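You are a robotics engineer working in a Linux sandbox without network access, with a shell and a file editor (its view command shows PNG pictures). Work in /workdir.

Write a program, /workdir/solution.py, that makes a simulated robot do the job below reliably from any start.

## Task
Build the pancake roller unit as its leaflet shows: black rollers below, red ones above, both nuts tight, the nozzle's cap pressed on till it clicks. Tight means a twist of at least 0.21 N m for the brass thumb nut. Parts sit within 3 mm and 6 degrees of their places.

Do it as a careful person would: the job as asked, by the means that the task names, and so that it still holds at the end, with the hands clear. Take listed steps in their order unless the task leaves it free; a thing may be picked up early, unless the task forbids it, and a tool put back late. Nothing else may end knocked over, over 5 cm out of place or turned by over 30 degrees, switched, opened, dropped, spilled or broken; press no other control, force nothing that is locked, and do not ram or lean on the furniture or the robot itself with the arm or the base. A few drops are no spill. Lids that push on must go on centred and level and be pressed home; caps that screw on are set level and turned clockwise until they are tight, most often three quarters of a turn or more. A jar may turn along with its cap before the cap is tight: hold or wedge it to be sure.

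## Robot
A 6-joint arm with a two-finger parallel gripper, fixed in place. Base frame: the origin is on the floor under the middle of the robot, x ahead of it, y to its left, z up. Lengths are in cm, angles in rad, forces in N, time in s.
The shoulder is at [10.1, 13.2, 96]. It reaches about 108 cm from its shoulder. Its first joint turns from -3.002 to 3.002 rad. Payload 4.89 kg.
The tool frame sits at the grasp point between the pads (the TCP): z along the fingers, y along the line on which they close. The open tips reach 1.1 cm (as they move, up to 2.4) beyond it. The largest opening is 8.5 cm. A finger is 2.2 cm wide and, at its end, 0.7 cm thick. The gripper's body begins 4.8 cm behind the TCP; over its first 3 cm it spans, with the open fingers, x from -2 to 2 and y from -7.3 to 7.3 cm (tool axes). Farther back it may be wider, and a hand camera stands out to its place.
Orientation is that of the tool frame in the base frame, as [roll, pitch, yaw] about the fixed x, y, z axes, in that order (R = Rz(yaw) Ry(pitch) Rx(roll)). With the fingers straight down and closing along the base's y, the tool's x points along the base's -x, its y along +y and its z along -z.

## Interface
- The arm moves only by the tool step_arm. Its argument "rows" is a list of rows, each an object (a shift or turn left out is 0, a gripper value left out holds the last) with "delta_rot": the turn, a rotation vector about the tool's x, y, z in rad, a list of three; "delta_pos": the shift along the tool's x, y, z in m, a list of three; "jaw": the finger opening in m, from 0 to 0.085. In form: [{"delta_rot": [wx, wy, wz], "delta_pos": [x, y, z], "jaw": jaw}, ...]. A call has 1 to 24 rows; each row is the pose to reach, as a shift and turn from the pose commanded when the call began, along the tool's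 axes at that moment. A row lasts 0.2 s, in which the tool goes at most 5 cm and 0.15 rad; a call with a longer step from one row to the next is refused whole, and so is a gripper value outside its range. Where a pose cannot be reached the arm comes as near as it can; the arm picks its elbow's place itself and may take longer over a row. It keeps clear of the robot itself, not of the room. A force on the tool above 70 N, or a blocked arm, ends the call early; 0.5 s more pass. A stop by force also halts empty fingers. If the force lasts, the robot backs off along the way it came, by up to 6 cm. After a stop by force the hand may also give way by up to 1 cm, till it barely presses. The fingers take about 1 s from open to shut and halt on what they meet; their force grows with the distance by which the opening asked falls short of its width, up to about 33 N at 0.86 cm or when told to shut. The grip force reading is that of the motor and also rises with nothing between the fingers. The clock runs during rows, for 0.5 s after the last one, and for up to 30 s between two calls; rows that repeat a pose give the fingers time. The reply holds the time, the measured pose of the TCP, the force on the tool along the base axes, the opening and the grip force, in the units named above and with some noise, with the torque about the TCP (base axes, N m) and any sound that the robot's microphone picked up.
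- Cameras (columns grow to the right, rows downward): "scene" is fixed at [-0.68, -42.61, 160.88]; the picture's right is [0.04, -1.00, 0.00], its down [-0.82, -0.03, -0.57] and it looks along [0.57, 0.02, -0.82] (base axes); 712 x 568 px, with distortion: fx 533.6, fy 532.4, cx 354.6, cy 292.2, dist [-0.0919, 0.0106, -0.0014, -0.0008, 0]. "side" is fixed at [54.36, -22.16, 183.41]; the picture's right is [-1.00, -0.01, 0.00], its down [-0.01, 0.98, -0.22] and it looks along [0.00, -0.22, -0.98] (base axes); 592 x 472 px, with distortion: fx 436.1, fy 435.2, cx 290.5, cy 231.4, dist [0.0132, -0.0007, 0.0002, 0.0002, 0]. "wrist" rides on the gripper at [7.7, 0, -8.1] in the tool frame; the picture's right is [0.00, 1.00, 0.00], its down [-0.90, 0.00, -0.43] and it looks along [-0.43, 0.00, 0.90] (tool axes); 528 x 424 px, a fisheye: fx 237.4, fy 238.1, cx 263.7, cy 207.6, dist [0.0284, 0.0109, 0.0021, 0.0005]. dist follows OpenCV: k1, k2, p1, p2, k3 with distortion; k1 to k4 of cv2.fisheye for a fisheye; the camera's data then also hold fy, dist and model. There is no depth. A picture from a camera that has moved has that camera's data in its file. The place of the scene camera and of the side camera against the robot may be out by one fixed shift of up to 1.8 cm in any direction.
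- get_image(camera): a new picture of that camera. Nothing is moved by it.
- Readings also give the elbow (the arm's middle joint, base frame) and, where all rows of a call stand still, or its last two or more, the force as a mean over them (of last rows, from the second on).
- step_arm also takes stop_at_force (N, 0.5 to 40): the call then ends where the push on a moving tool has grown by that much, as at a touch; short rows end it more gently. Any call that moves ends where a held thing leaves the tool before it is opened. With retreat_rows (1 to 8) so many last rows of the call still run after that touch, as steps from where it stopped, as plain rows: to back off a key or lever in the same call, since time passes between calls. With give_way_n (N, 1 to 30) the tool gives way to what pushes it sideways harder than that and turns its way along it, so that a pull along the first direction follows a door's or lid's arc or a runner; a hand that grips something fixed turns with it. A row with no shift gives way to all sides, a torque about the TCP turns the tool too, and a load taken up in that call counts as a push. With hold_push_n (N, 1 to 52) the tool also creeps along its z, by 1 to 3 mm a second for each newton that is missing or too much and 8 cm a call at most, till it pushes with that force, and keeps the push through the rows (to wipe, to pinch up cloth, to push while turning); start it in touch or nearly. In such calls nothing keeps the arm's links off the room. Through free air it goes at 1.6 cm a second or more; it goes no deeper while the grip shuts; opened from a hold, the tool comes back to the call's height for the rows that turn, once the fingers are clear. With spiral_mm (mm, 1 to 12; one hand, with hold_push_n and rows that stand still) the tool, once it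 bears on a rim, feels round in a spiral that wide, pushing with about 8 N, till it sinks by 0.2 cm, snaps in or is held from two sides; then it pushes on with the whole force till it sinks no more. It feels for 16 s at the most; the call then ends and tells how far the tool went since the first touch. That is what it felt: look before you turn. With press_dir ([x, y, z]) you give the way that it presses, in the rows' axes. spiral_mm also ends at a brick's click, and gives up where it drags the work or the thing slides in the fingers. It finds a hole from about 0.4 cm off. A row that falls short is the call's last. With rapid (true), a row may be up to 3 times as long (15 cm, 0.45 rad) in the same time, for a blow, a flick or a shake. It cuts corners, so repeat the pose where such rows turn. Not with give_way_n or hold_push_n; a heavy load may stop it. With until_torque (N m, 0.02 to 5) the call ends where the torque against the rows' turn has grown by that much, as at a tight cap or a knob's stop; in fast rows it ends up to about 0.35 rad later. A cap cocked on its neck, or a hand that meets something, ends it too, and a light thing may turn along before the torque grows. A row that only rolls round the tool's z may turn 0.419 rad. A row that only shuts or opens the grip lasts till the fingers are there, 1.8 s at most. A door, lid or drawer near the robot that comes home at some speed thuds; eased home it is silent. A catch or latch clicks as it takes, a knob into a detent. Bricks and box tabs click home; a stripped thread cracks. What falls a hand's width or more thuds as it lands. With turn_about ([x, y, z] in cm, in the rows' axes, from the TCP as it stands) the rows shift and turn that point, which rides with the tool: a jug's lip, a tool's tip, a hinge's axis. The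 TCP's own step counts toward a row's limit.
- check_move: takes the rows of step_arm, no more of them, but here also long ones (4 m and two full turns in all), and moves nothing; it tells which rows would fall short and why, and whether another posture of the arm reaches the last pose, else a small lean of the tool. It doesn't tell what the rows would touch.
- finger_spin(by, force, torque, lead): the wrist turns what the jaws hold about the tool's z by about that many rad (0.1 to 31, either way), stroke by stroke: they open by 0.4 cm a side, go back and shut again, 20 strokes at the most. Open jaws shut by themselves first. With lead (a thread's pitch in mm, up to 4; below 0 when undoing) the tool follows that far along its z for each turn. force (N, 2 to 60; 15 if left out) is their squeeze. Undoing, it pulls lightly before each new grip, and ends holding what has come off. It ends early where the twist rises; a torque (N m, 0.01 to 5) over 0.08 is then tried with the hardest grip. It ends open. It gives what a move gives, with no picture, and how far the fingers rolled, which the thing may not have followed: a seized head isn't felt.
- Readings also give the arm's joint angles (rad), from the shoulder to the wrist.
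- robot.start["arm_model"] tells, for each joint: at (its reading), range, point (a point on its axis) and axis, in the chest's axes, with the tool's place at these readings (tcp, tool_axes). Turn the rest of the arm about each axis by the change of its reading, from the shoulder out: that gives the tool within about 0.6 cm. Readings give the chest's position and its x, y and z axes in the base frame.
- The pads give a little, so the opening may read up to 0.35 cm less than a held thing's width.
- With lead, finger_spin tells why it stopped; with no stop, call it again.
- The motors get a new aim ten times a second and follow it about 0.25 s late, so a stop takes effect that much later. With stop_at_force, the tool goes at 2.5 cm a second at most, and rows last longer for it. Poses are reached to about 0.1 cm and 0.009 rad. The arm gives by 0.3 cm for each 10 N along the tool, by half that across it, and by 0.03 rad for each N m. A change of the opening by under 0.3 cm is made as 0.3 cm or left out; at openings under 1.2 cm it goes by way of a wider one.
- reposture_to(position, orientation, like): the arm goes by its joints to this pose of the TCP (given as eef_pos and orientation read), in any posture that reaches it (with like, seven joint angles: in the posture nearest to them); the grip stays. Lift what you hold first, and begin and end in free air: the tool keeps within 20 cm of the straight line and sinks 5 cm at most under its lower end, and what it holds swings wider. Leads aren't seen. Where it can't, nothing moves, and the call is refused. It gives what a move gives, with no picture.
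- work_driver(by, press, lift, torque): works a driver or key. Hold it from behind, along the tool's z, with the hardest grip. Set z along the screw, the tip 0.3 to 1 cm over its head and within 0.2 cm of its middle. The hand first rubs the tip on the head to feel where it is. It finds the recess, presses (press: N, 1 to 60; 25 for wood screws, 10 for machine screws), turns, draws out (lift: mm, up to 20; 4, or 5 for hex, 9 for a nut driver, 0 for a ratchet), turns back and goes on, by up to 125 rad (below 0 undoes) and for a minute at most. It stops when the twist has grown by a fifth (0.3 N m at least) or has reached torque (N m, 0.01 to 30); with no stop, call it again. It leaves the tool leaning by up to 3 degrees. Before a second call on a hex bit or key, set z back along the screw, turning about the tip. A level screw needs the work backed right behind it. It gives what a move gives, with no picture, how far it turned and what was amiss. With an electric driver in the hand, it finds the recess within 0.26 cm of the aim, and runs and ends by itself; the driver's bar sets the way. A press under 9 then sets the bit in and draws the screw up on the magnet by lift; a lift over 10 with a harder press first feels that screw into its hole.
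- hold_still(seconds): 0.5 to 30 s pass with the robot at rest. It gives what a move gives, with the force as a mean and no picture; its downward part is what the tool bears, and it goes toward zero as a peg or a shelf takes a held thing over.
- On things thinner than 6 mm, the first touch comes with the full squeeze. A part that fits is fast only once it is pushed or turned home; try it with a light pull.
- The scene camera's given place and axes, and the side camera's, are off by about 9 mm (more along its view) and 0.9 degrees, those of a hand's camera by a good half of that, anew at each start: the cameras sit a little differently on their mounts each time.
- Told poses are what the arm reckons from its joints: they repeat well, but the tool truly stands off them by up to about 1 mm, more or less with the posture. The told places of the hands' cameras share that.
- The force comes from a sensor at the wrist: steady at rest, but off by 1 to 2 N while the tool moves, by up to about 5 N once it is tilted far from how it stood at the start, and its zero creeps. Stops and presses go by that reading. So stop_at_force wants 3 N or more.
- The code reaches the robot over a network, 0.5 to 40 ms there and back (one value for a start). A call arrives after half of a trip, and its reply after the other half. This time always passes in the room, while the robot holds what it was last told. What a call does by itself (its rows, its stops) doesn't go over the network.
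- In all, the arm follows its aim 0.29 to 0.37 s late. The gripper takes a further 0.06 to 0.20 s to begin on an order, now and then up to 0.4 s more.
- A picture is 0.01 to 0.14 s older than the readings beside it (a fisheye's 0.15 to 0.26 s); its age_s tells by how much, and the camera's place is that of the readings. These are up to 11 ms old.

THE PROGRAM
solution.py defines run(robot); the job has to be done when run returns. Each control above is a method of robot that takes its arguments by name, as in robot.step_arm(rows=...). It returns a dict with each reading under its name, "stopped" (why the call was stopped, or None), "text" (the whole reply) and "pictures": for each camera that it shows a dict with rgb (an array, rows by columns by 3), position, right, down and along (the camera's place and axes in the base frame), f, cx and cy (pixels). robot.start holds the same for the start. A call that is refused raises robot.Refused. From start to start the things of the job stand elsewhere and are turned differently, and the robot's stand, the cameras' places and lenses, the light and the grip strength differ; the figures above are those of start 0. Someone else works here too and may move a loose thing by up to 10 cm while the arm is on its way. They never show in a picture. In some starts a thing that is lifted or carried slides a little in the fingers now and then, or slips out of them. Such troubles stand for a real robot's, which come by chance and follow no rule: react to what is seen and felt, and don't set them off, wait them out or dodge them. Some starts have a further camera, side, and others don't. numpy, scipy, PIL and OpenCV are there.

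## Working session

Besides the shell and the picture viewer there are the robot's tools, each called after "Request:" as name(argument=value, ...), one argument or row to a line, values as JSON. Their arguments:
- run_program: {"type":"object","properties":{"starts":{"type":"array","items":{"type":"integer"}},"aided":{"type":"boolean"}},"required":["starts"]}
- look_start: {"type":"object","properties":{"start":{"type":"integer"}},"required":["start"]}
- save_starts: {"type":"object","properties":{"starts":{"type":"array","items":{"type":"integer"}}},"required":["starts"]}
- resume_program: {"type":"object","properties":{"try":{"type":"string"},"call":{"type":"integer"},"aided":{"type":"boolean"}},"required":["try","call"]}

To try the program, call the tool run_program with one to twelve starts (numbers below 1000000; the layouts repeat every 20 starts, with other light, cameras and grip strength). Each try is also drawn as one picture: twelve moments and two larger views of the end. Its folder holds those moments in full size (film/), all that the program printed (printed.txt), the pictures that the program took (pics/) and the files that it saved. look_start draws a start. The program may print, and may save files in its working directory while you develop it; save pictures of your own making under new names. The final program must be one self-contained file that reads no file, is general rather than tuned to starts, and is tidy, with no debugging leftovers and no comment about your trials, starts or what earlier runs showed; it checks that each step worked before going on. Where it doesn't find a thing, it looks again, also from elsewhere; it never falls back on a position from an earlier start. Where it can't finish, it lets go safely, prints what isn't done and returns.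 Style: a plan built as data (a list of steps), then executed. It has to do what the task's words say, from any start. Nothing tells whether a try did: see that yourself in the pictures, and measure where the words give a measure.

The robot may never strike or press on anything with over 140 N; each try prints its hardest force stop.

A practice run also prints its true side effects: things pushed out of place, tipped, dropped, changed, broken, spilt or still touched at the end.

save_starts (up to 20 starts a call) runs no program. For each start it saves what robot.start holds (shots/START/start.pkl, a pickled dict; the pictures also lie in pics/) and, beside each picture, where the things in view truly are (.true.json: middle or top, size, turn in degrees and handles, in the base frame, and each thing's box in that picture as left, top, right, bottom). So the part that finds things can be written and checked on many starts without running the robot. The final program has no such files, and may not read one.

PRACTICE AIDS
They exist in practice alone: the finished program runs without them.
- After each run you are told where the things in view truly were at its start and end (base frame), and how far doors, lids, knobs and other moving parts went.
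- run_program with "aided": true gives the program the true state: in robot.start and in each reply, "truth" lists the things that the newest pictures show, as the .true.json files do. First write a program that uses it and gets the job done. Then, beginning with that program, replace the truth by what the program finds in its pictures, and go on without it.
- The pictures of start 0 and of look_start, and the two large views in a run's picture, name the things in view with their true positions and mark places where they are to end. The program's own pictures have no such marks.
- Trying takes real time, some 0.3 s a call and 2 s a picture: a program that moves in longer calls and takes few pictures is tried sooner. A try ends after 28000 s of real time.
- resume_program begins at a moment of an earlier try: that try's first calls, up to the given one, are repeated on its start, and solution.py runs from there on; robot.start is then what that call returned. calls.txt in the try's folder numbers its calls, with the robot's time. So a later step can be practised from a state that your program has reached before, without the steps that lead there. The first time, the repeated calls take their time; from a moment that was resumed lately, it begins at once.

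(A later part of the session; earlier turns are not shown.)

```bash
cd /workdir && ls -la . src dev runs && wc -l src/*.py && cat mk.py && cat dev/trace.py
```

```text
.:
total 116
drwxr-xr-x  8 agent agent  4096 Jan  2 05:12 .
drwxr-xr-x 22 root  root   4096 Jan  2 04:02 ..
drwxr-xr-x  2 agent agent  4096 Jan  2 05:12 dev
-rw-r--r--  1 agent agent   445 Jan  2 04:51 mk.py
drwxr-xr-x  2 agent agent  4096 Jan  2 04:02 pics
drwxr-xr-x 31 agent agent  4096 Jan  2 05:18 runs
drwxr-xr-x 22 agent agent  4096 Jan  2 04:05 shots
-rw-r--r--  1 agent agent 71462 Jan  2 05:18 solution.py
drwxr-xr-x  2 agent agent  4096 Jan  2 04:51 src
drwxr-xr-x  3 agent agent  4096 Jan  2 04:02 start0
-rw-r--r--  1 agent agent   850 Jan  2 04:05 t1.py

dev:
total 236
drwxr-xr-x 2 agent agent 4096 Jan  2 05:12 .
drwxr-xr-x 8 agent agent 4096 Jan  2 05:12 ..
-rw-r--r-- 1 agent agent  256 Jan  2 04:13 M0.npy
-rw-r--r-- 1 agent agent  256 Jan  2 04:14 M1.npy
-rw-r--r-- 1 agent agent 1252 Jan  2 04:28 c1.py
-rw-r--r-- 1 agent agent  711 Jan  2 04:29 c2.py
-rw-r--r-- 1 agent agent 1039 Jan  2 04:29 c3.py
-rw-r--r-- 1 agent agent 2119 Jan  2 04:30 c4.py
-rw-r--r-- 1 agent agent 1219 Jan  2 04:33 c5.py
-rw-r--r-- 1 agent agent  480 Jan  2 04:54 c6.py
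-rw-r--r-- 1 agent agent  250 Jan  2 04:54 c7.py
-rw-r--r-- 1 agent agent 1701 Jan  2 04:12 cal0.py
-rw-r--r-- 1 agent agent 1133 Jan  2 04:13 cal1.py
-rw-r--r-- 1 agent agent  432 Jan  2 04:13 cal2.py
-rw-r--r-- 1 agent agent 1972 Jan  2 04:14 cal3.py
-rw-r--r-- 1 agent agent 1092 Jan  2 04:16 cal4.py
-rw-r--r-- 1 agent agent 4112 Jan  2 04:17 cal5.py
-rw-r--r-- 1 agent agent 1053 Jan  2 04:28 data.py
-rw-r--r-- 1 agent agent  978 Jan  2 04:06 e1.py
-rw-r--r-- 1 agent agent 1773 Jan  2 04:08 e2.py
-rw-r--r-- 1 agent agent 3287 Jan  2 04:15 e3.py
-rw-r--r-- 1 agent agent  952 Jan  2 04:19 e4.py
-rw-r--r-- 1 agent agent 3542 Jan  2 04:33 found0.pkl
-rw-r--r-- 1 agent agent 3542 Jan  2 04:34 found1.pkl
-rw-r--r-- 1 agent agent 3542 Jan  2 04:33 found10.pkl
-rw-r--r-- 1 agent agent 3542 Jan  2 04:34 found11.pkl
-rw-r--r-- 1 agent agent 3378 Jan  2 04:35 found12.pkl
-rw-r--r-- 1 agent agent 3378 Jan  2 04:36 found13.pkl
-rw-r--r-- 1 agent agent 3542 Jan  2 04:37 found14.pkl
-rw-r--r-- 1 agent agent 3542 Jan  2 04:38 found15.pkl
-rw-r--r-- 1 agent agent 3542 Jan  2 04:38 found16.pkl
-rw-r--r-- 1 agent agent 3214 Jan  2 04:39 found17.pkl
-rw-r--r-- 1 agent agent 3542 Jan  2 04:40 found18.pkl
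-rw-r--r-- 1 agent agent 3542 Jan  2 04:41 found19.pkl
-rw-r--r-- 1 agent agent 3542 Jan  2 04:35 found2.pkl
-rw-r--r-- 1 agent agent 3542 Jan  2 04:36 found3.pkl
-rw-r--r-- 1 agent agent 3542 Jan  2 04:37 found4.pkl
-rw-r--r-- 1 agent agent 3378 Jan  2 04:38 found5.pkl
-rw-r--r-- 1 agent agent 3378 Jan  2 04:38 found6.pkl
-rw-r--r-- 1 agent agent 3214 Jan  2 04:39 found7.pkl
-rw-r--r-- 1 agent agent 3542 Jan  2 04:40 found8.pkl
-rw-r--r-- 1 agent agent 3542 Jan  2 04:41 found9.pkl
-rw-r--r-- 1 agent agent 2375 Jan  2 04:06 geo.py
-rw-r--r-- 1 agent agent 3589 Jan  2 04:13 lib.py
-rw-r--r-- 1 agent agent  176 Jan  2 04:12 m0.npy
-rw-r--r-- 1 agent agent  644 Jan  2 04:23 mos.py
-rw-r--r-- 1 agent agent 1150 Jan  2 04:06 mot.py
-rw-r--r-- 1 agent agent 6602 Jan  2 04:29 mounts.pkl
-rw-r--r-- 1 agent agent 1301 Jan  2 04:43 p1.py
-rw-r--r-- 1 agent agent 1375 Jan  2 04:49 p2.py
-rw-r--r-- 1 agent agent  401 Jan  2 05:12 sh.py
-rw-r--r-- 1 agent agent 3256 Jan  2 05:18 trace.py
-rw-r--r-- 1 agent agent  495 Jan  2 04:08 v1.py
-rw-r--r-- 1 agent agent  712 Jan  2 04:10 v2.py
-rw-r--r-- 1 agent agent 1002 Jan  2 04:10 v3.py
-rw-r--r-- 1 agent agent  947 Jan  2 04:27 v4.py
-rw-r--r-- 1 agent agent  495 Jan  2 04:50 v5.py

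runs:
total 124
drwxr-xr-x 31 agent agent 4096 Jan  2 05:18 .
drwxr-xr-x  8 agent agent 4096 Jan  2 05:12 ..
drwxr-xr-x  4 agent agent 4096 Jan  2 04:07 002_start0
drwxr-xr-x  4 agent agent 4096 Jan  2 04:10 003_start0
drwxr-xr-x  4 agent agent 4096 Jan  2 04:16 004_start0
drwxr-xr-x  4 agent agent 4096 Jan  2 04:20 005_start0
drwxr-xr-x  4 agent agent 4096 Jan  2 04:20 005_start3
drwxr-xr-x  4 agent agent 4096 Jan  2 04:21 006_start1
drwxr-xr-x  4 agent agent 4096 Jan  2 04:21 006_start10
drwxr-xr-x  4 agent agent 4096 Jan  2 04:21 006_start2
drwxr-xr-x  4 agent agent 4096 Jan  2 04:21 006_start4
drwxr-xr-x  4 agent agent 4096 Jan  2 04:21 006_start5
drwxr-xr-x  4 agent agent 4096 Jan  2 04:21 006_start6
drwxr-xr-x  4 agent agent 4096 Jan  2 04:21 006_start7
drwxr-xr-x  4 agent agent 4096 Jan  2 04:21 006_start8
drwxr-xr-x  4 agent agent 4096 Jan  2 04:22 006_start9
drwxr-xr-x  4 agent agent 4096 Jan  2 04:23 007_start11
drwxr-xr-x  4 agent agent 4096 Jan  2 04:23 007_start12
drwxr-xr-x  4 agent agent 4096 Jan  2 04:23 007_start13
drwxr-xr-x  4 agent agent 4096 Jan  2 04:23 007_start14
drwxr-xr-x  4 agent agent 4096 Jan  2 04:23 007_start15
drwxr-xr-x  4 agent agent 4096 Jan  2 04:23 007_start16
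drwxr-xr-x  4 agent agent 4096 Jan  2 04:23 007_start17
drwxr-xr-x  4 agent agent 4096 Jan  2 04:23 007_start18
drwxr-xr-x  4 agent agent 4096 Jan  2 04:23 007_start19
drwxr-xr-x  4 agent agent 4096 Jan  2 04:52 008_start0
drwxr-xr-x  4 agent agent 4096 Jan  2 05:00 009_start0
drwxr-xr-x  4 agent agent 4096 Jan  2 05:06 010_start0
drwxr-xr-x  4 agent agent 4096 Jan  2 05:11 011_start0
drwxr-xr-x  4 agent agent 4096 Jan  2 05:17 012_start0
drwxr-xr-x  4 agent agent 4096 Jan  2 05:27 013_start0

src:
total 76
drwxr-xr-x 2 agent agent  4096 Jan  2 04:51 .
drwxr-xr-x 8 agent agent  4096 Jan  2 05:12 ..
-rw-r--r-- 1 agent agent  1594 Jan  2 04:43 a_geom.py
-rw-r--r-- 1 agent agent  5965 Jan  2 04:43 b_shape.py
-rw-r--r-- 1 agent agent  6858 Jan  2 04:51 c_parts.py
-rw-r--r-- 1 agent agent  6233 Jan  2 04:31 d_view.py
-rw-r--r-- 1 agent agent  6332 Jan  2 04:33 e_fit.py
-rw-r--r-- 1 agent agent  4037 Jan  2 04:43 f_arm.py
-rw-r--r-- 1 agent agent  3778 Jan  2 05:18 g_grip.py
-rw-r--r-- 1 agent agent 18107 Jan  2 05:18 h_job.py
-rw-r--r-- 1 agent agent  1607 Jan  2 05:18 i_plan.py
   67 src/a_geom.py
  123 src/b_shape.py
  144 src/c_parts.py
  137 src/d_view.py
  129 src/e_fit.py
  107 src/f_arm.py
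   89 src/g_grip.py
  373 src/h_job.py
   41 src/i_plan.py
 1210 total
import sys,glob,pickle
src=''.join(open(f).read() for f in sorted(glob.glob('/workdir/src/[a-z]_*.py')))
a=sys.argv[1:]
if a!=['final']:
    st=open(glob.glob(f'/workdir/runs/{a[0]}*/state{a[1]}.pkl')[0],'rb').read() if a else None
    if st: print('resume call',pickle.loads(st)['n'])
    src+=f'\nSAVE=True\nSTATE={st!r}\nLAST={int(a[2]) if len(a)>2 else 99}\n'+open('/workdir/dev/trace.py').read()
open('/workdir/solution.py','w').write(src)


# dev tracing
import time as _t, pickle as _pk
np.set_printoptions(suppress=True, precision=2, linewidth=200)
_fit = fit
_depth = [0]
def fit(body, views, *a, **k):
    T0 = body.pose; r = _fit(body, views, *a, **k)
    if not _depth[0]:
        d = inv(T0) @ body.pose
        print(f"    fit {body.kind.name if body.kind else '-'} n={len(views)} sup={r:.2f} d={d[:3,3]} r={np.degrees(rotvec_of(d)).round(1)}")
    return r
_find = find
def find(kind, *a, **k):
    _depth[0] += 1
    r = _find(kind, *a, **k); _depth[0] -= 1
    print("    find", kind.name, [(round(float(b.merit), 2), b.pose[:2, 3].round(1).tolist()) for b in r]); return r
def _wrap(name, show=lambda j, r: ""):
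    f = getattr(Job, name)
    def g(self, *a, **k):
        r = f(self, *a, **k)
        print(f"  {name} t={self.arm.reply['time']:.0f} #{self.robot.n}", show(self, r)); return r
    setattr(Job, name, g)
_wrap("lower", lambda j, r: f"left={r:.2f} F={j.arm.reply['force']} stop={bool(j.arm.reply['stopped'])}")
_wrap("set_jaw", lambda j, r: f"open={j.arm.opening} g={j.arm.reply['grasp_force']}")
_wrap("feel_height", lambda j, r: f"bench={j.bench:.2f}")
_wrap("calibrate", lambda j, r: f"{j.mount[:3,3]} {rotvec_of(j.mount)*1000} frame {j.frame.pose[:3,3]} {np.degrees(yaw_of(j.frame.pose)):.1f}")
_wrap("sight_frame", lambda j, r: f"{r}")
_wrap("plan_hold", lambda j, r: r and f"pitch={np.arcsin(r.tool[2,0]):.2f} off={r.tool[0,3]:.1f} open={r.opening:.1f} seat={r.fits_seat}")
class _Robot:
    def __init__(s, r): s.r = r; s.n = 0; s.start = r.start; s.Refused = r.Refused
    def __getattr__(s, k):
        f = getattr(s.r, k)
        def g(*a, **kw):
            s.n += 1; r = f(*a, **kw)
            if k != "get_image" and (k != "step_arm" or (r["stopped"] and "stop_at_force" not in kw)): print("   !", k, r["stopped"])
            return r
        return g
_build = Job.build
def _b(self, step, *a, **k):
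    i = PLAN.index(step); print(f"STEP {i} {step.kind.name} #{self.robot.n} t={self.arm.reply['time']:.0f}")
    if SAVE:
        enc = lambda L: [(b.kind.name if b.kind else None, b.pose) for b in L]
        _pk.dump(dict(i=i, n=self.robot.n, mount=self.mount, bench=self.bench, aim=self.arm.aim, top=self.worktop.hull, fixed=enc(self.fixed), loose=enc(self.loose), built=enc(self.built)), open(f"state{i}.pkl", "wb"))
    return _build(self, step, *a, **k)
Job.build = _b
_run = run
def run(robot):
    robot = _Robot(robot)
    if STATE:
        S = _pk.loads(STATE); KN = {k.name: k for k in (FRAME, LEAFLET, STAND, *GRIPS)}; robot.n = S["n"]
        def survey(self):
            dec = lambda L: [Body(KN[n].shape, T, KN[n]) if n else Body(cradle_shape(), T) for n, T in L]
            self.mount[:] = S["mount"]; self.bench = S["bench"]; self.arm.aim = S["aim"]
            self.fixed, self.loose, self.built = dec(S["fixed"]), dec(S["loose"]), dec(S["built"]); self.frame = self.fixed[0]
            if 'top' in S: self.worktop = Shape().prism(cv2.convexHull(np.float32(S['top'][:, :2]))[:, 0], (X, Y, Z), 50, 99, False)
            else: self.mark_worktop()
        Job.survey = survey
        _b2 = Job.build
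        Job.build = lambda self, step, *a, **k: _b2(self, step, *a, **k) if S["i"] <= PLAN.index(step) < LAST else None
    _run(robot)
```

```bash
cd /workdir && cat src/a_geom.py src/b_shape.py src/c_parts.py
```

```text
"""Builds the pancake roller unit in the order of its leaflet.

Lengths are in cm, angles in rad, poses are 4 x 4 matrices in the base frame.
Parts are found by colour and outline, then measured by fitting their edges in
pictures of the hand camera, whose mount is calibrated on the way.
"""
from dataclasses import dataclass
from functools import cached_property, lru_cache
from itertools import islice, product

import cv2
import numpy as np
from scipy.spatial.transform import Rotation

X, Y, Z = np.eye(3)


# ---------------------------------------------------------------- geometry

def pose(p=(0, 0, 0), yaw=0.0, rotvec=None):
    T = np.eye(4)
    T[:3, :3] = Rotation.from_rotvec(yaw * Z if rotvec is None else rotvec).as_matrix()
    T[:3, 3] = p
    return T


def shifted(T, by):
    """The pose T moved along the base axes."""
    return pose(by) @ T


def inv(T):
    return np.linalg.inv(T)


def apply(T, points):
    return np.asarray(points, float) @ T[:3, :3].T + T[:3, 3]


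def rotvec_of(R):
    return Rotation.from_matrix(R[:3, :3]).as_rotvec()


def yaw_of(T):
    return np.arctan2(T[1, 0], T[0, 0])


def wrap(angle, period=2 * np.pi):
    return (angle + period / 2) % period - period / 2


def norm(v):
    return np.linalg.norm(v, axis=-1)


def unit(v):
    return v / (norm(v)[..., None] + 1e-12)


def heading(yaw):
    return np.array([np.cos(yaw), np.sin(yaw), 0.0])


def hand_pose(p, yaw, pitch=0.0):
    """Fingers down with the camera's side towards yaw; pitch raises that side."""
    return pose(p, yaw) @ pose(rotvec=np.pi * X) @ pose(rotvec=pitch * Y)


# ------------------------------------------------------------------ shapes

class Shape:
    """Convex solids that hide and collide, and the edges that a picture shows."""

    def __init__(self, spacing=0.4):
        self.spacing = spacing
        self.solids = []
        self.hull = np.zeros((0, 3))
        self.cones = []
        self.edges = np.zeros((0, 4, 3))

    def _edge(self, points, tangent, normal_a, normal_b):
        rows = np.stack(np.broadcast_arrays(points, tangent, normal_a, normal_b), 1)
        self.edges = np.concatenate([self.edges, rows])

    def line(self, a, b, normal_a, normal_b):
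        a, b = np.array(a, float), np.array(b, float)
        count = max(1, int(norm(b - a) / self.spacing))
        steps = (np.arange(count)[:, None] + 1.0) / (count + 1)
        self._edge(a + steps * (b - a), unit(b - a), normal_a, normal_b)
        return self

    def outline(self, polygon, axes, low, high):
        """Edges of an anticlockwise polygon in axes[:2], drawn out along axes[2]."""
        u, v, w = axes
        points = np.array(polygon, float) @ np.array([u, v])
        sides = unit(np.roll(points, -1, 0) - points)
        normals = np.cross(sides, np.cross(u, v))
        for i, a in enumerate(points):
            b = points[(i + 1) % len(points)]
            self.line(a + low * w, b + low * w, normals[i], -w)
            self.line(a + high * w, b + high * w, normals[i], w)
            if sides[i] @ sides[i - 1] < 0.6:
                self.line(a + low * w, a + high * w, normals[i], normals[i - 1])
        return self

    def prism(self, polygon, axes, low, high, edges=True):
        u, v, w = axes
        points = np.array(polygon, float) @ np.array([u, v])
        normals = np.cross(unit(np.roll(points, -1, 0) - points), np.cross(u, v))
        self.solids.append((np.vstack([normals, w, -w]),
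                            np.r_[(normals * points).sum(1), high, -low]))
        ends = [points + low * w, points + high * w]
        for a, b in [ends] + [(end, np.roll(end, 1, 0)) for end in ends]:
            count = int(min(norm(b - a).max(), 24)) + 2
            self.hull = np.vstack([self.hull, *np.linspace(a, b, count)])
        return self.outline(polygon, axes, low, high) if edges else self

    def box(self, xs, ys, zs, edges=True):
        polygon = [(xs[0], ys[0]), (xs[1], ys[0]), (xs[1], ys[1]), (xs[0], ys[1])]
        return self.prism(polygon, (X, Y, Z), *zs, edges=edges)

    def circle(self, centre, radius, face=Z, hole=False):
        count = max(12, int(2 * np.pi * radius / self.spacing))
        angles = 2 * np.pi * (np.arange(count)[:, None] + 0.5) / count
        out = np.cos(angles) * Y + np.sin(angles) * np.cross(face, Y)
        self._edge(np.array(centre) + radius * out, np.cross(face, out), face,
                   face if hole else out)
        return self

    def cylinder(self, centre, radius, span, axis=Z, rims=(True, True)):
        centre, side = np.array(centre, float), np.cross(axis, Y)
        angles = np.arange(12) * np.pi / 6
        ring = radius * np.c_[np.cos(angles), np.sin(angles)] + [centre @ Y, centre @ side]
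        self.prism(ring, (Y, side, axis), *span, edges=False)
        self.cones.append((centre + span[0] * axis, centre + span[1] * axis, radius))
        for end, face, shown in zip(span, (-axis, axis), rims):
            if shown:
                self.circle(centre + end * axis, radius, face)
        return self

    def samples(self, eye):
        """Edge points that face the eye, their directions, and their outward sides."""
        points, tangents, a, b = self.edges.transpose(1, 0, 2)
        sight = unit(eye - points)
        face_a, face_b = (a * sight).sum(1), (b * sight).sum(1)
        keep = np.maximum(face_a, face_b) > 0.05
        rim = np.minimum(face_a, face_b) < 0.05
        found = [(points[keep], tangents[keep], ((a + b) * rim[:, None])[keep])]
        for start, end, radius in self.cones:
            axis = unit(end - start)
            across = (eye - start) - axis * ((eye - start) @ axis)
            if norm(across) < 1.3 * radius:
                continue
            near = radius / norm(across)
            count = max(2, int(norm(end - start) / self.spacing))
            along = start + (np.arange(count)[:, None] + 1.0) / (count + 1) * (end - start)
            for sign in (-1, 1):
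                out = near * unit(across) + sign * np.sqrt(1 - near ** 2) * np.cross(axis, unit(across))
                found.append((along + radius * out, np.tile(axis, (count, 1)), np.tile(out, (count, 1))))
        return [np.concatenate(column) for column in zip(*found)]

    def hides(self, eye, points, margin):
        """Which points lie behind the solids, grown by margin, as seen from the eye."""
        hidden = np.zeros(len(points), bool)
        for normals, offsets in self.solids:
            slope = (points - eye) @ normals.T
            room = offsets + margin - normals @ eye
            reach = room / np.where(np.abs(slope) < 1e-9, 1e-9, slope)
            enter = np.where(slope < 0, reach, 0).max(1)
            leave = np.where(slope >= 0, reach, 1).min(1)
            hidden |= enter < np.minimum(leave, 1)
        return hidden

    def distance(self, points):
        """About how far each point lies outside the solids."""
        gaps = [(points @ normals.T - offsets).max(1) for normals, offsets in self.solids]
        return np.min(gaps, 0)



def clearance(shape, T, others):
    """The smallest gap between a shape at T and the other bodies, up to 3 cm."""
    gaps = [3.0]
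    for other in others:
        between = inv(T) @ other.pose
        for solid, points in ((shape, apply(between, other.shape.hull)),
                              (other.shape, apply(inv(between), shape.hull))):
            near = ((points > solid.hull.min(0) - 3) & (points < solid.hull.max(0) + 3)).all(1)
            gaps.append(solid.distance(points[near]).min(initial=3))
    return min(gaps)


# ------------------------------------------------------- the kit and the hand

WALL_TOP, WALL_Y, WALL_HALF, WALL_END, FLOOR = 9.85, 6.2, 0.4, 10.2, 1.0
ROLLER_X, WIPER_X, PIN_X, STUD_TOP, PIN_TOP = 4.8, 7.45, 9.2, 13.2, 11.3
SLOTS = ((WIPER_X, 0.37, 7.05), (ROLLER_X, 0.58, 4.55), (-ROLLER_X, 0.58, 4.55))


def both(half):
    return -half, half


def frame_shape():
    shape = Shape(0.5).box(both(10.8), both(7.5), (0, FLOOR), False)
    for side in (-1, 1):
        ys = side * WALL_Y - WALL_HALF, side * WALL_Y + WALL_HALF
        profile, end = [(-WALL_END, FLOOR), (WALL_END, FLOOR), (WALL_END, WALL_TOP)], WALL_END
        for x, half, bottom in SLOTS:
            flank = [(half + 0.15, WALL_TOP), (half, WALL_TOP - 0.3), (half, bottom)]
            profile += [(x + dx, z) for dx, z in flank] + [(x - dx, z) for dx, z in flank[::-1]]
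            shape.box((x + half, end), ys, (0, WALL_TOP), False)
            shape.box((x - half - 0.1, x + half + 0.1), ys, (0, bottom), False)
            end = x - half
        shape.box((-WALL_END, end), ys, (0, WALL_TOP), False)
        shape.outline(profile + [(-WALL_END, WALL_TOP)], (X, Z, Y), *ys)
        for x, top in ((-PIN_X, PIN_TOP), (0, STUD_TOP), (PIN_X, PIN_TOP)):
            shape.cylinder((x, side * WALL_Y, 0), 0.3, (WALL_TOP, top), rims=(False, True))
        shape.box((side * 8.95 - 0.25, side * 8.95 + 0.25), both(2.9), (FLOOR, 1.6), False)
    return shape


def pan_shape():
    shape = Shape().box(both(3.0), both(0.25), (0.2, 1.8)).box(both(5.5), both(8.5), (0, 0.2), False)
    for side in (-1, 1):
        shape.box(sorted((side * 5.2, side * 5.5)), both(8.5), (0.2, 1.5), False)
        shape.box(both(5.5), sorted((side * 8.2, side * 8.5)), (0.2, 1.5), False)
        for x, y, z in ((5.37, 8.42, 1.51), (5.0, 7.94, 0.21)):
            shape.line((side * x, 0.5 - y, z), (side * x, y - 0.5, z), Z, Z)
            shape.line((0.5 - x, side * y, z), (x - 0.5, side * y, z), Z, Z)
    return shape


def roller_shape():
    return (Shape().cylinder((0, 0, 0), 1.8, both(5.0), X)
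            .cylinder((0, 0, 0), 0.5, (5.0, 7.5), X, (False, True))
            .cylinder((0, 0, 0), 0.5, (-7.5, -5.0), X, (True, False)))


def cradle_shape():
    """The piece of rack round one roller."""
    shape = Shape().box(both(7.0), both(3.1), (-2.5, -2.1), False)
    return shape.box((5.6, 7.0), both(3.1), (-2.5, -0.6), False).box((-7.0, -5.6), both(3.1), (-2.5, -0.6), False)


def spacer_shape():
    shape = Shape(0.2).box(both(0.5), both(0.53), (0, 3.15), False)
    shape.outline([(-0.37, -0.48), (0.37, -0.48), (0.37, 0.48), (-0.37, 0.48)], (X, Y, Z), 2.9, 3.2)
    return shape.box(both(1.1), (0.53, 0.85), (0.3, 2.95)).box(both(1.1), (-0.85, -0.53), (0.3, 2.95))


def wiper_shape():
    return (Shape(0.3).box(both(5.2), both(0.6), (0, 2.7))
            .box((5.2, 6.9), both(0.3), (0, 2.7)).box((-6.9, -5.2), both(0.3), (0, 2.7)))


def bar_shape(half_length, half_width, holes):
    shape = Shape(0.3).box(both(half_length), both(half_width), (0, 1.0))
    for x, radius in holes:
        shape.circle((x, 0, 1.0), radius, hole=True)
    return shape


def round_shape(*steps, hole=None):
    """Cylinders (radius, bottom, top) on one upright axis."""
    shape = Shape(0.25)
    for radius, bottom, top in steps:
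        shape.cylinder((0, 0, 0), radius, (bottom, top))
    return shape.circle((0, 0, steps[-1][2]), hole, hole=True) if hole else shape


def leaflet_shape():
    shape = Shape(1.0).prism([(0, 0), (0, 0.5), (-16.5, 29.1), (-17, 0)], (Y, Z, X), -21.07, 21.07, False)
    face = unit(np.array([0, 28.6, 16.5]))
    corners = [(-21.07, -16.5, 29.1), (-21.07, 0, 0.5), (21.07, 0, 0.5), (21.07, -16.5, 29.1)]
    for a, b in zip(corners, corners[1:]):
        shape.line(a, b, face, face)
    return shape


def tip_reach(opening):
    """How far the fingertips stand beyond the TCP."""
    return np.sqrt(5.7 ** 2 - (opening / 2 - 0.6) ** 2) - 3.28


@lru_cache(maxsize=None)
def hand_shape(opening, camera=True):
    """Fingers, links, palm and camera in the tool frame."""
    gap, tip = opening / 2, tip_reach(opening)
    finger = [(gap, tip), (gap, tip - 3.8), (gap + 1.5, tip - 3.8), (gap + 1.3, tip - 1.0), (gap + 0.7, tip)]
    inner = [(gap, tip - 4.1), (0.7, -8.5), (2.2, -8.5), (gap + 1.5, tip - 4.1)]
    outer = [(gap + 1.3, tip - 3.7), (gap + 0.5, tip - 4.8), (3.0, -9.0), (6.8, -9.0), (6.3 + gap / 7, -6.0 - gap / 2),
             (gap + 3.0, tip - 4.6)]
    shape = Shape()
    for side in (Y, -Y):
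        for polygon, half in ((finger, 1.12), (inner, 1.95), (outer, 1.3)):
            shape.prism(cv2.convexHull(np.float32(polygon))[:, 0], (side, Z, X), -half, half, False)
    shape.prism([(-2, -7), (-3.7, -10), (-3.7, -22), (3.7, -22), (3.7, -10), (2, -7)], (X, Z, Y), -3.9, 3.9, False)
    if camera:
        shape.box((-5.4, -3), both(2.7), (-16, -8), False).box((3.7, 6.3), both(1.2), (-14, -10.2), False)
        shape.box((6.3, 10), both(1.8), (-12, -7.4), False)
    return shape


@dataclass(eq=False)
class Kind:
    """A sort of thing, with its origin under its middle (a roller's on its axis)."""
    name: str
    shape: Shape
    level: float  # height of the outline by which it is found
    colour: tuple  # ranges of log red/green, log blue/green and log lightness
    period: float = np.pi  # the turn after which it looks the same; 0 if round
    rest: float = 0.0  # height of its origin above the bench where it is kept
    least: float = 2.05  # the merit that a find needs


ANY = (-9, 9)
GREY = ((-0.06, 0.08), (-0.08, 0.1))
FRAME = Kind("frame", frame_shape(), WALL_TOP, ((-0.3, -0.1), (-0.1, 0.03), ANY), 2 * np.pi)
LEAFLET = Kind("leaflet", leaflet_shape(), 0.5, ((-0.03, 0.1), (-0.2, -0.04), (0, 9)), 2 * np.pi)
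PAN = Kind("crumb pan", pan_shape(), 1.5, (*GREY, ANY))
BLACK = Kind("black roller", roller_shape(), 0.0, (*GREY, (-9, -0.4)), rest=2.5)
RED = Kind("red roller", roller_shape(), 0.0, ((0.45, 9), (-0.35, 0), ANY), rest=2.5)
SPACER = Kind("spacer", spacer_shape(), 2.95, ((-9, -0.12), (0.25, 9), ANY))
WIPER = Kind("wiper", wiper_shape(), 2.7, ((-0.1, 0.25), (-9, -0.35), (-0.4, 9)))
KEEPER = Kind("keeper bar", bar_shape(10.2, 0.9, [(-PIN_X, 0.37), (0, 0.37), (PIN_X, 0.37)]), 1.0,
              (*GREY, (-9, -0.35)), least=2.7)
BRIDGE = Kind("bridge", bar_shape(7.6, 1.7, [(-WALL_Y, 0.38), (0, 0.81), (WALL_Y, 0.38)]), 1.0,
              (*GREY, (0.35, 9)), least=2.6)
NUT = Kind("thumb nut", round_shape((1.4, 0.4, 1.6), hole=0.3), 1.6, ((-0.05, 0.35), (-9, -0.2), ANY), 0)
NOZZLE = Kind("nozzle", round_shape((0.7, 0.6, 2.1), (1.47, 2.1, 3.4), (0.76, 3.4, 4.8)), 3.4,
              (*GREY, ANY), 0, least=1.85)
CAP = Kind("cap", round_shape((1.17, 0, 1.9)), 1.9, ((-9, -0.25), (-9, -0.2), ANY), 0)
STAND = Kind("stand", round_shape((2.4, 0, 0.4), (1.1, 0.4, 2.9), hole=0.8), 2.9, (*GREY, (-9, -0.2)), 0)
```

```bash
cd /workdir && cat src/d_view.py src/e_fit.py
```

```text
# ---------------------------------------------------------------- pictures

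class View:
    """A picture with its lens, its told pose and the correction of its mount."""

    def __init__(self, picture, mount=None):
        self.rgb = np.asarray(picture["rgb"])[..., :3].astype(np.float32)
        axes = np.array([picture["right"], picture["down"], picture["along"]], float).T
        self.told = pose(picture["position"], rotvec=rotvec_of(axes))
        self.mount = np.eye(4) if mount is None else mount
        self.focal = np.array([picture["f"], picture.get("fy", picture["f"])])
        self.centre = np.array([picture["cx"], picture["cy"]])
        self.dist = np.array(picture.get("dist", np.zeros(5)), float)
        self.fisheye = picture.get("model") == "fisheye"
        self.size = np.array(self.rgb.shape[1::-1])
        self.blockers = []

    @cached_property
    def tints(self):
        """Log red/green, log blue/green and log lightness against the picture's grey."""
        logs = np.log(self.rgb + 8)
        tints = np.dstack([logs[..., 0] - logs[..., 1], logs[..., 2] - logs[..., 1], logs.mean(-1)])
        middling = tints[(self.rgb.min(-1) > 60) & (self.rgb.max(-1) < 225)][::7]
        grey = np.zeros(3)
        for radius in (0.2, 0.12, 0.08):
            near = middling[norm(middling[:, :2] - grey[:2]) < radius]
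            grey = np.median(near, 0) if len(near) else np.r_[grey[:2], tints[..., 2].mean()]
        return (tints - grey).astype(np.float32)

    def likeness(self, colour):
        """For each pixel, how well it fits the ranges of a colour, from 0 to 1."""
        low, high = np.float32(colour).T
        beyond = np.maximum(low - self.tints, self.tints - high) / np.float32([0.05, 0.05, 0.15])
        return np.clip(1 - beyond.max(-1), 0, 1)

    @property
    def pose(self):
        return self.told @ self.mount

    @property
    def eye(self):
        return self.pose[:3, 3]

    def project(self, points):
        x, y, z = np.moveaxis((points - self.eye) @ self.pose[:3, :3], -1, 0)
        if self.fisheye:
            r = np.hypot(x, y) + 1e-9
            angle = np.arctan2(r, z)
            scale = angle * np.polyval(np.r_[self.dist[3::-1], 1], angle ** 2) / r
            flat = x * scale, y * scale
        else:
            z = np.maximum(z, 1e-3)
            x, y = np.clip(x / z, -1.3, 1.3), np.clip(y / z, -1.3, 1.3)
            k1, k2, p1, p2, k3 = self.dist
            r2 = x * x + y * y
            scale = np.polyval([k3, k2, k1, 1], r2)
            flat = (x * scale + 2 * p1 * x * y + p2 * (r2 + 2 * x * x),
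                    y * scale + 2 * p2 * x * y + p1 * (r2 + 2 * y * y))
        return np.stack(flat, -1) * self.focal + self.centre

    def shows(self, points, border=4):
        """Which points lie inside the picture."""
        pixels = self.project(points)
        inside = ((pixels > border) & (pixels < self.size - 1 - border)).all(-1)
        if self.fisheye:
            inside &= norm(pixels - self.centre) < 0.5 * self.size[0] - border
        return inside

    def sees(self, points, others=()):
        """Which points lie inside the picture and are hidden by nothing known."""
        seen = self.shows(points)
        for shape, T, margin in self.blockers + list(others):
            back = inv(T)
            seen[seen] = ~shape.hides(apply(back, self.eye), apply(back, points[seen]), margin)
        return seen

    def sample(self, pixels, image=None):
        pixels = pixels.astype(np.float32)
        return cv2.remap(self.rgb if image is None else image, pixels[..., 0], pixels[..., 1],
                         cv2.INTER_LINEAR, borderMode=cv2.BORDER_REPLICATE)


# ------------------------------------------------------------ edge fitting

STEP = 0.5


class Edges:
    """Contrast along the normals of a shape's edges in one view."""

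    def __init__(self, view, shape, T, reach, others=()):
        points, tangents, outward = shape.samples(apply(inv(T), view.eye))
        points, tangents, outward = apply(T, points), tangents @ T[:3, :3].T, outward @ T[:3, :3].T
        seen = view.sees(points, [(shape, T, -0.03), *others])
        self.view, self.points, self.count = view, points[seen], int(seen.sum())
        self.offsets = np.arange(-reach - STEP, reach + 1.5 * STEP, STEP)
        if not self.count:
            return
        pixels = view.project(self.points)
        slopes = np.stack([(view.project(self.points + 0.01 * e) - pixels) / 0.01 for e in (X, Y, Z)], -1)
        along = unit(np.einsum("nij,nj->ni", slopes, tangents[seen]))
        normal = np.c_[along[:, 1], -along[:, 0]]
        self.gain = np.einsum("ni,nij->nj", normal, slopes)
        side = np.sign((self.gain * outward[seen]).sum(1))
        self.rim = side != 0
        side[~self.rim] = 1
        normal, self.gain = normal * side[:, None], self.gain * side[:, None]
        steps = np.arange(-reach - 2 * STEP, reach + 2.5 * STEP, STEP)
        lines = pixels[:, None] + steps[:, None] * normal[:, None]
        self.colours = sum(view.sample(lines + k * along[:, None]) for k in (-1, 0, 1)) / 3
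        level = np.sqrt(self.colours + 20) * 20
        self.contrast = norm(level[:, 2:] - level[:, :-2]) / np.sqrt(3)

    def peaks(self, spread):
        """The offset of the likeliest edge on each normal, and how much it counts."""
        c, rows = self.contrast, np.arange(self.count)
        crest = (c[:, 1:-1] >= c[:, :-2]) & (c[:, 1:-1] > c[:, 2:])
        worth = crest * np.sqrt(c[:, 1:-1]) * np.exp(-0.5 * (self.offsets[1:-1] / spread) ** 2)
        i = worth.argmax(1) + 1
        left, top, right = c[rows, i - 1], c[rows, i], c[rows, i + 1]
        fine = 0.5 * (left - right) / np.minimum(left - 2 * top + right, -1e-6)
        weight = np.clip((top - 2.5) / 6, 0, 1) * (worth.max(1) > 0)
        return self.offsets[i] + STEP * np.clip(fine, -1, 1), weight

    def by_body(self, T):
        """Pixels per shift and turn of the body, along its own axes."""
        R = T[:3, :3]
        return np.hstack([self.gain @ R, np.cross(self.points - T[:3, 3], self.gain) @ R])

    def by_mount(self):
        return -self.by_body(self.view.pose)


def nudge(T, twist):
    return T @ pose(twist[:3], rotvec=twist[3:])



@dataclass(eq=False)
class Body:
    shape: Shape
    pose: np.ndarray
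    kind: Kind = None
    merit: float = 0.0


UPRIGHT = (2, 2, 1e-3, 1e-4, 1e-4, 0.3)
COARSE, FINE = (5, 4, 3, 2, 1.5, 1, 1), (2, 1.5, 1, 1)


def fit(body, views, slack=UPRIGHT, spreads=FINE, others=(), mount=None):
    """Moves the body, and the views' mount if it is given, till the edges match.

    slack tells how far the body may shift and turn along its own axes. The
    result is the share of its visible edges that the pictures then show.
    """
    stiffness = np.r_[slack, [0.6] * 3 + [0.015] * 3 if mount is not None else [1e-6] * 6] ** -2.0
    moved, support = np.zeros(12), 0.0
    hiding = [(other.shape, other.pose, 0.03) for other in others if other is not body]
    for spread in spreads:
        found = [Edges(view, body.shape, body.pose, max(2, 2 * spread), hiding) for view in views]
        found = [edges for edges in found if edges.count]
        if sum(edges.count for edges in found) < 12:
            return 0.0
        gain = np.vstack([np.hstack([edges.by_body(body.pose), edges.by_mount()]) for edges in found])
        offsets, weights = map(np.concatenate, zip(*[edges.peaks(spread) for edges in found]))
        step = np.zeros(12)
        for width in (1, 0.7, 0.5, 0.5, 0.5):
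            w = weights / (1 + ((offsets - gain @ step) / (width * spread)) ** 2) ** 2 / spread ** 2
            step = np.linalg.solve(gain.T @ (w[:, None] * gain) + np.diag(stiffness),
                                   gain.T @ (w * offsets) - stiffness * moved)
        moved += step
        body.pose = nudge(body.pose, step[:6])
        if mount is not None:
            mount[:] = nudge(mount, step[6:])
        support = np.mean(weights * (np.abs(offsets - gain @ step) < 0.8))
    return support


# --------------------------------------------------------------- searching

CELL = 0.25


def square(half, step):
    """The points of a level grid round the origin."""
    line = np.arange(-round(half / step), round(half / step) + 1) * step
    return np.dstack([*np.meshgrid(line, line), np.zeros((len(line),) * 2)])


def chart(views, centre, half, colour, others):
    """Level maps of edge direction, of the colour, and of bare bench, over all views."""
    coarse = centre + square(half, 1.0)
    size = (len(coarse) - 1) * round(1 / CELL) + 1
    index = np.float32(np.dstack(np.meshgrid(*[np.arange(size) * CELL] * 2)))
    total = np.zeros((size, size, 5), np.float32)
    for view in views:
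        seen = view.sees(coarse.reshape(-1, 3), [(o.shape, o.pose, -0.03) for o in others])
        sight = view.eye - coarse
        weight = seen.reshape(coarse.shape[:2]) * unit(sight)[..., 2] ** 3 * (30 / norm(sight)) ** 2
        pixels, weight = (cv2.remap(np.float32(m), index, None, cv2.INTER_LINEAR)
                          for m in (view.project(coarse), weight))
        level = view.sample(pixels, cv2.GaussianBlur(np.sqrt(view.rgb + 20), (0, 0), 0.7))
        gx, gy = (cv2.Sobel(level, -1, *order, scale=1 / 8) for order in ((1, 0), (0, 1)))
        xx, yy, xy = ((a * b).mean(-1) for a, b in ((gx, gx), (gy, gy), (gx, gy)))
        soft = xx + yy + 0.2 ** 2
        total += weight[..., None] * np.dstack([
            (yy - xx) / soft, -2 * xy / soft, view.sample(pixels, view.likeness(colour)),
            view.sample(pixels, view.likeness((*GREY, ANY))), np.ones_like(soft)])
    return total[..., :4] / (total[..., 4:] + 0.03)


def stencil(kind, yaw):
    """What the maps of a chart should hold round a thing turned by yaw."""
    turn = pose(yaw=yaw)
    points, tangents, _ = kind.shape.samples(1000 * Z)
    flat = (np.abs(points[:, 2] - kind.level) < 0.06) & (np.abs(tangents[:, 2]) < 0.1)
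    points, tangents = apply(turn, points[flat]), apply(turn, tangents[flat])
    cells = square(norm(points[:, :2]).max() + 1.5, CELL)
    layers = np.zeros(cells.shape[:2] + (4,), np.float32)
    column, row = np.round(points[:, :2] / CELL + len(cells) // 2).astype(int).T
    angle = 2 * np.arctan2(tangents[:, 1], tangents[:, 0])
    np.add.at(layers[..., :2], (row, column), np.c_[np.cos(angle), np.sin(angle)] / len(points))
    local = apply(inv(turn), cells.reshape(-1, 3)) + (kind.level - 0.05) * Z
    gap = kind.shape.distance(local).reshape(cells.shape[:2])
    inside, ring = gap <= 0, (gap > 0.6) & (gap < 1.4)
    layers[..., 2] = inside / inside.sum() - 0.5 * ring / ring.sum()
    layers[..., 3] = ring / ring.sum()
    return layers


def candidates(kind, views, centre, half, others):
    """Poses of a kind of thing on the bench, whose height centre gives, likeliest first."""
    half = round(half)
    centre = centre + kind.rest * Z
    maps = chart(views, centre + kind.level * Z, half, kind.colour, others)
    length = norm(kind.shape.hull[:, :2]).max()
    yaws = np.linspace(0, kind.period, int(kind.period * max(min(length, 12), 3) / 0.6) + 1, endpoint=False)
    best, best_yaw = np.full(maps.shape[:2], -1.0), np.zeros(maps.shape[:2])
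    for yaw in yaws:
        layers = stencil(kind, yaw)
        along, across, colour, bare = (
            cv2.filter2D(maps[..., k], -1, layers[..., k], borderType=cv2.BORDER_CONSTANT) for k in range(4))
        score = along + across + colour - 2 * np.clip(0.5 - bare, 0, 1)
        best_yaw[score > best] = yaw
        best = np.maximum(best, score)
    rows, columns = np.nonzero(best == cv2.dilate(best, np.ones((5, 5))))
    for i in np.argsort(-best[rows, columns])[:300]:
        r, c = rows[i], columns[i]
        T = pose(centre + [c * CELL - half, r * CELL - half, 0], best_yaw[r, c])
        if clearance(kind.shape, T, others) > -0.3:
            yield Body(kind.shape, T, kind, best[r, c])


def find(kind, count, views, centre, half, others):
    """Up to count things of a kind that the views show within half of centre."""
    tried = list(islice(candidates(kind, views, centre, half, others), count + (16 if kind is NOZZLE else 6)))
    for body in tried:
        support = fit(body, views, UPRIGHT, (3, 2, 1.5, 1), others)
        body.merit = body.merit + 2 * support if support > 0.35 else 0
    found = []
    for body in sorted(tried, key=lambda body: -body.merit):
        if body.merit > 0 and len(found) < count and clearance(body.shape, body.pose, others + found) > -0.3:
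            found.append(body)
    return found
```

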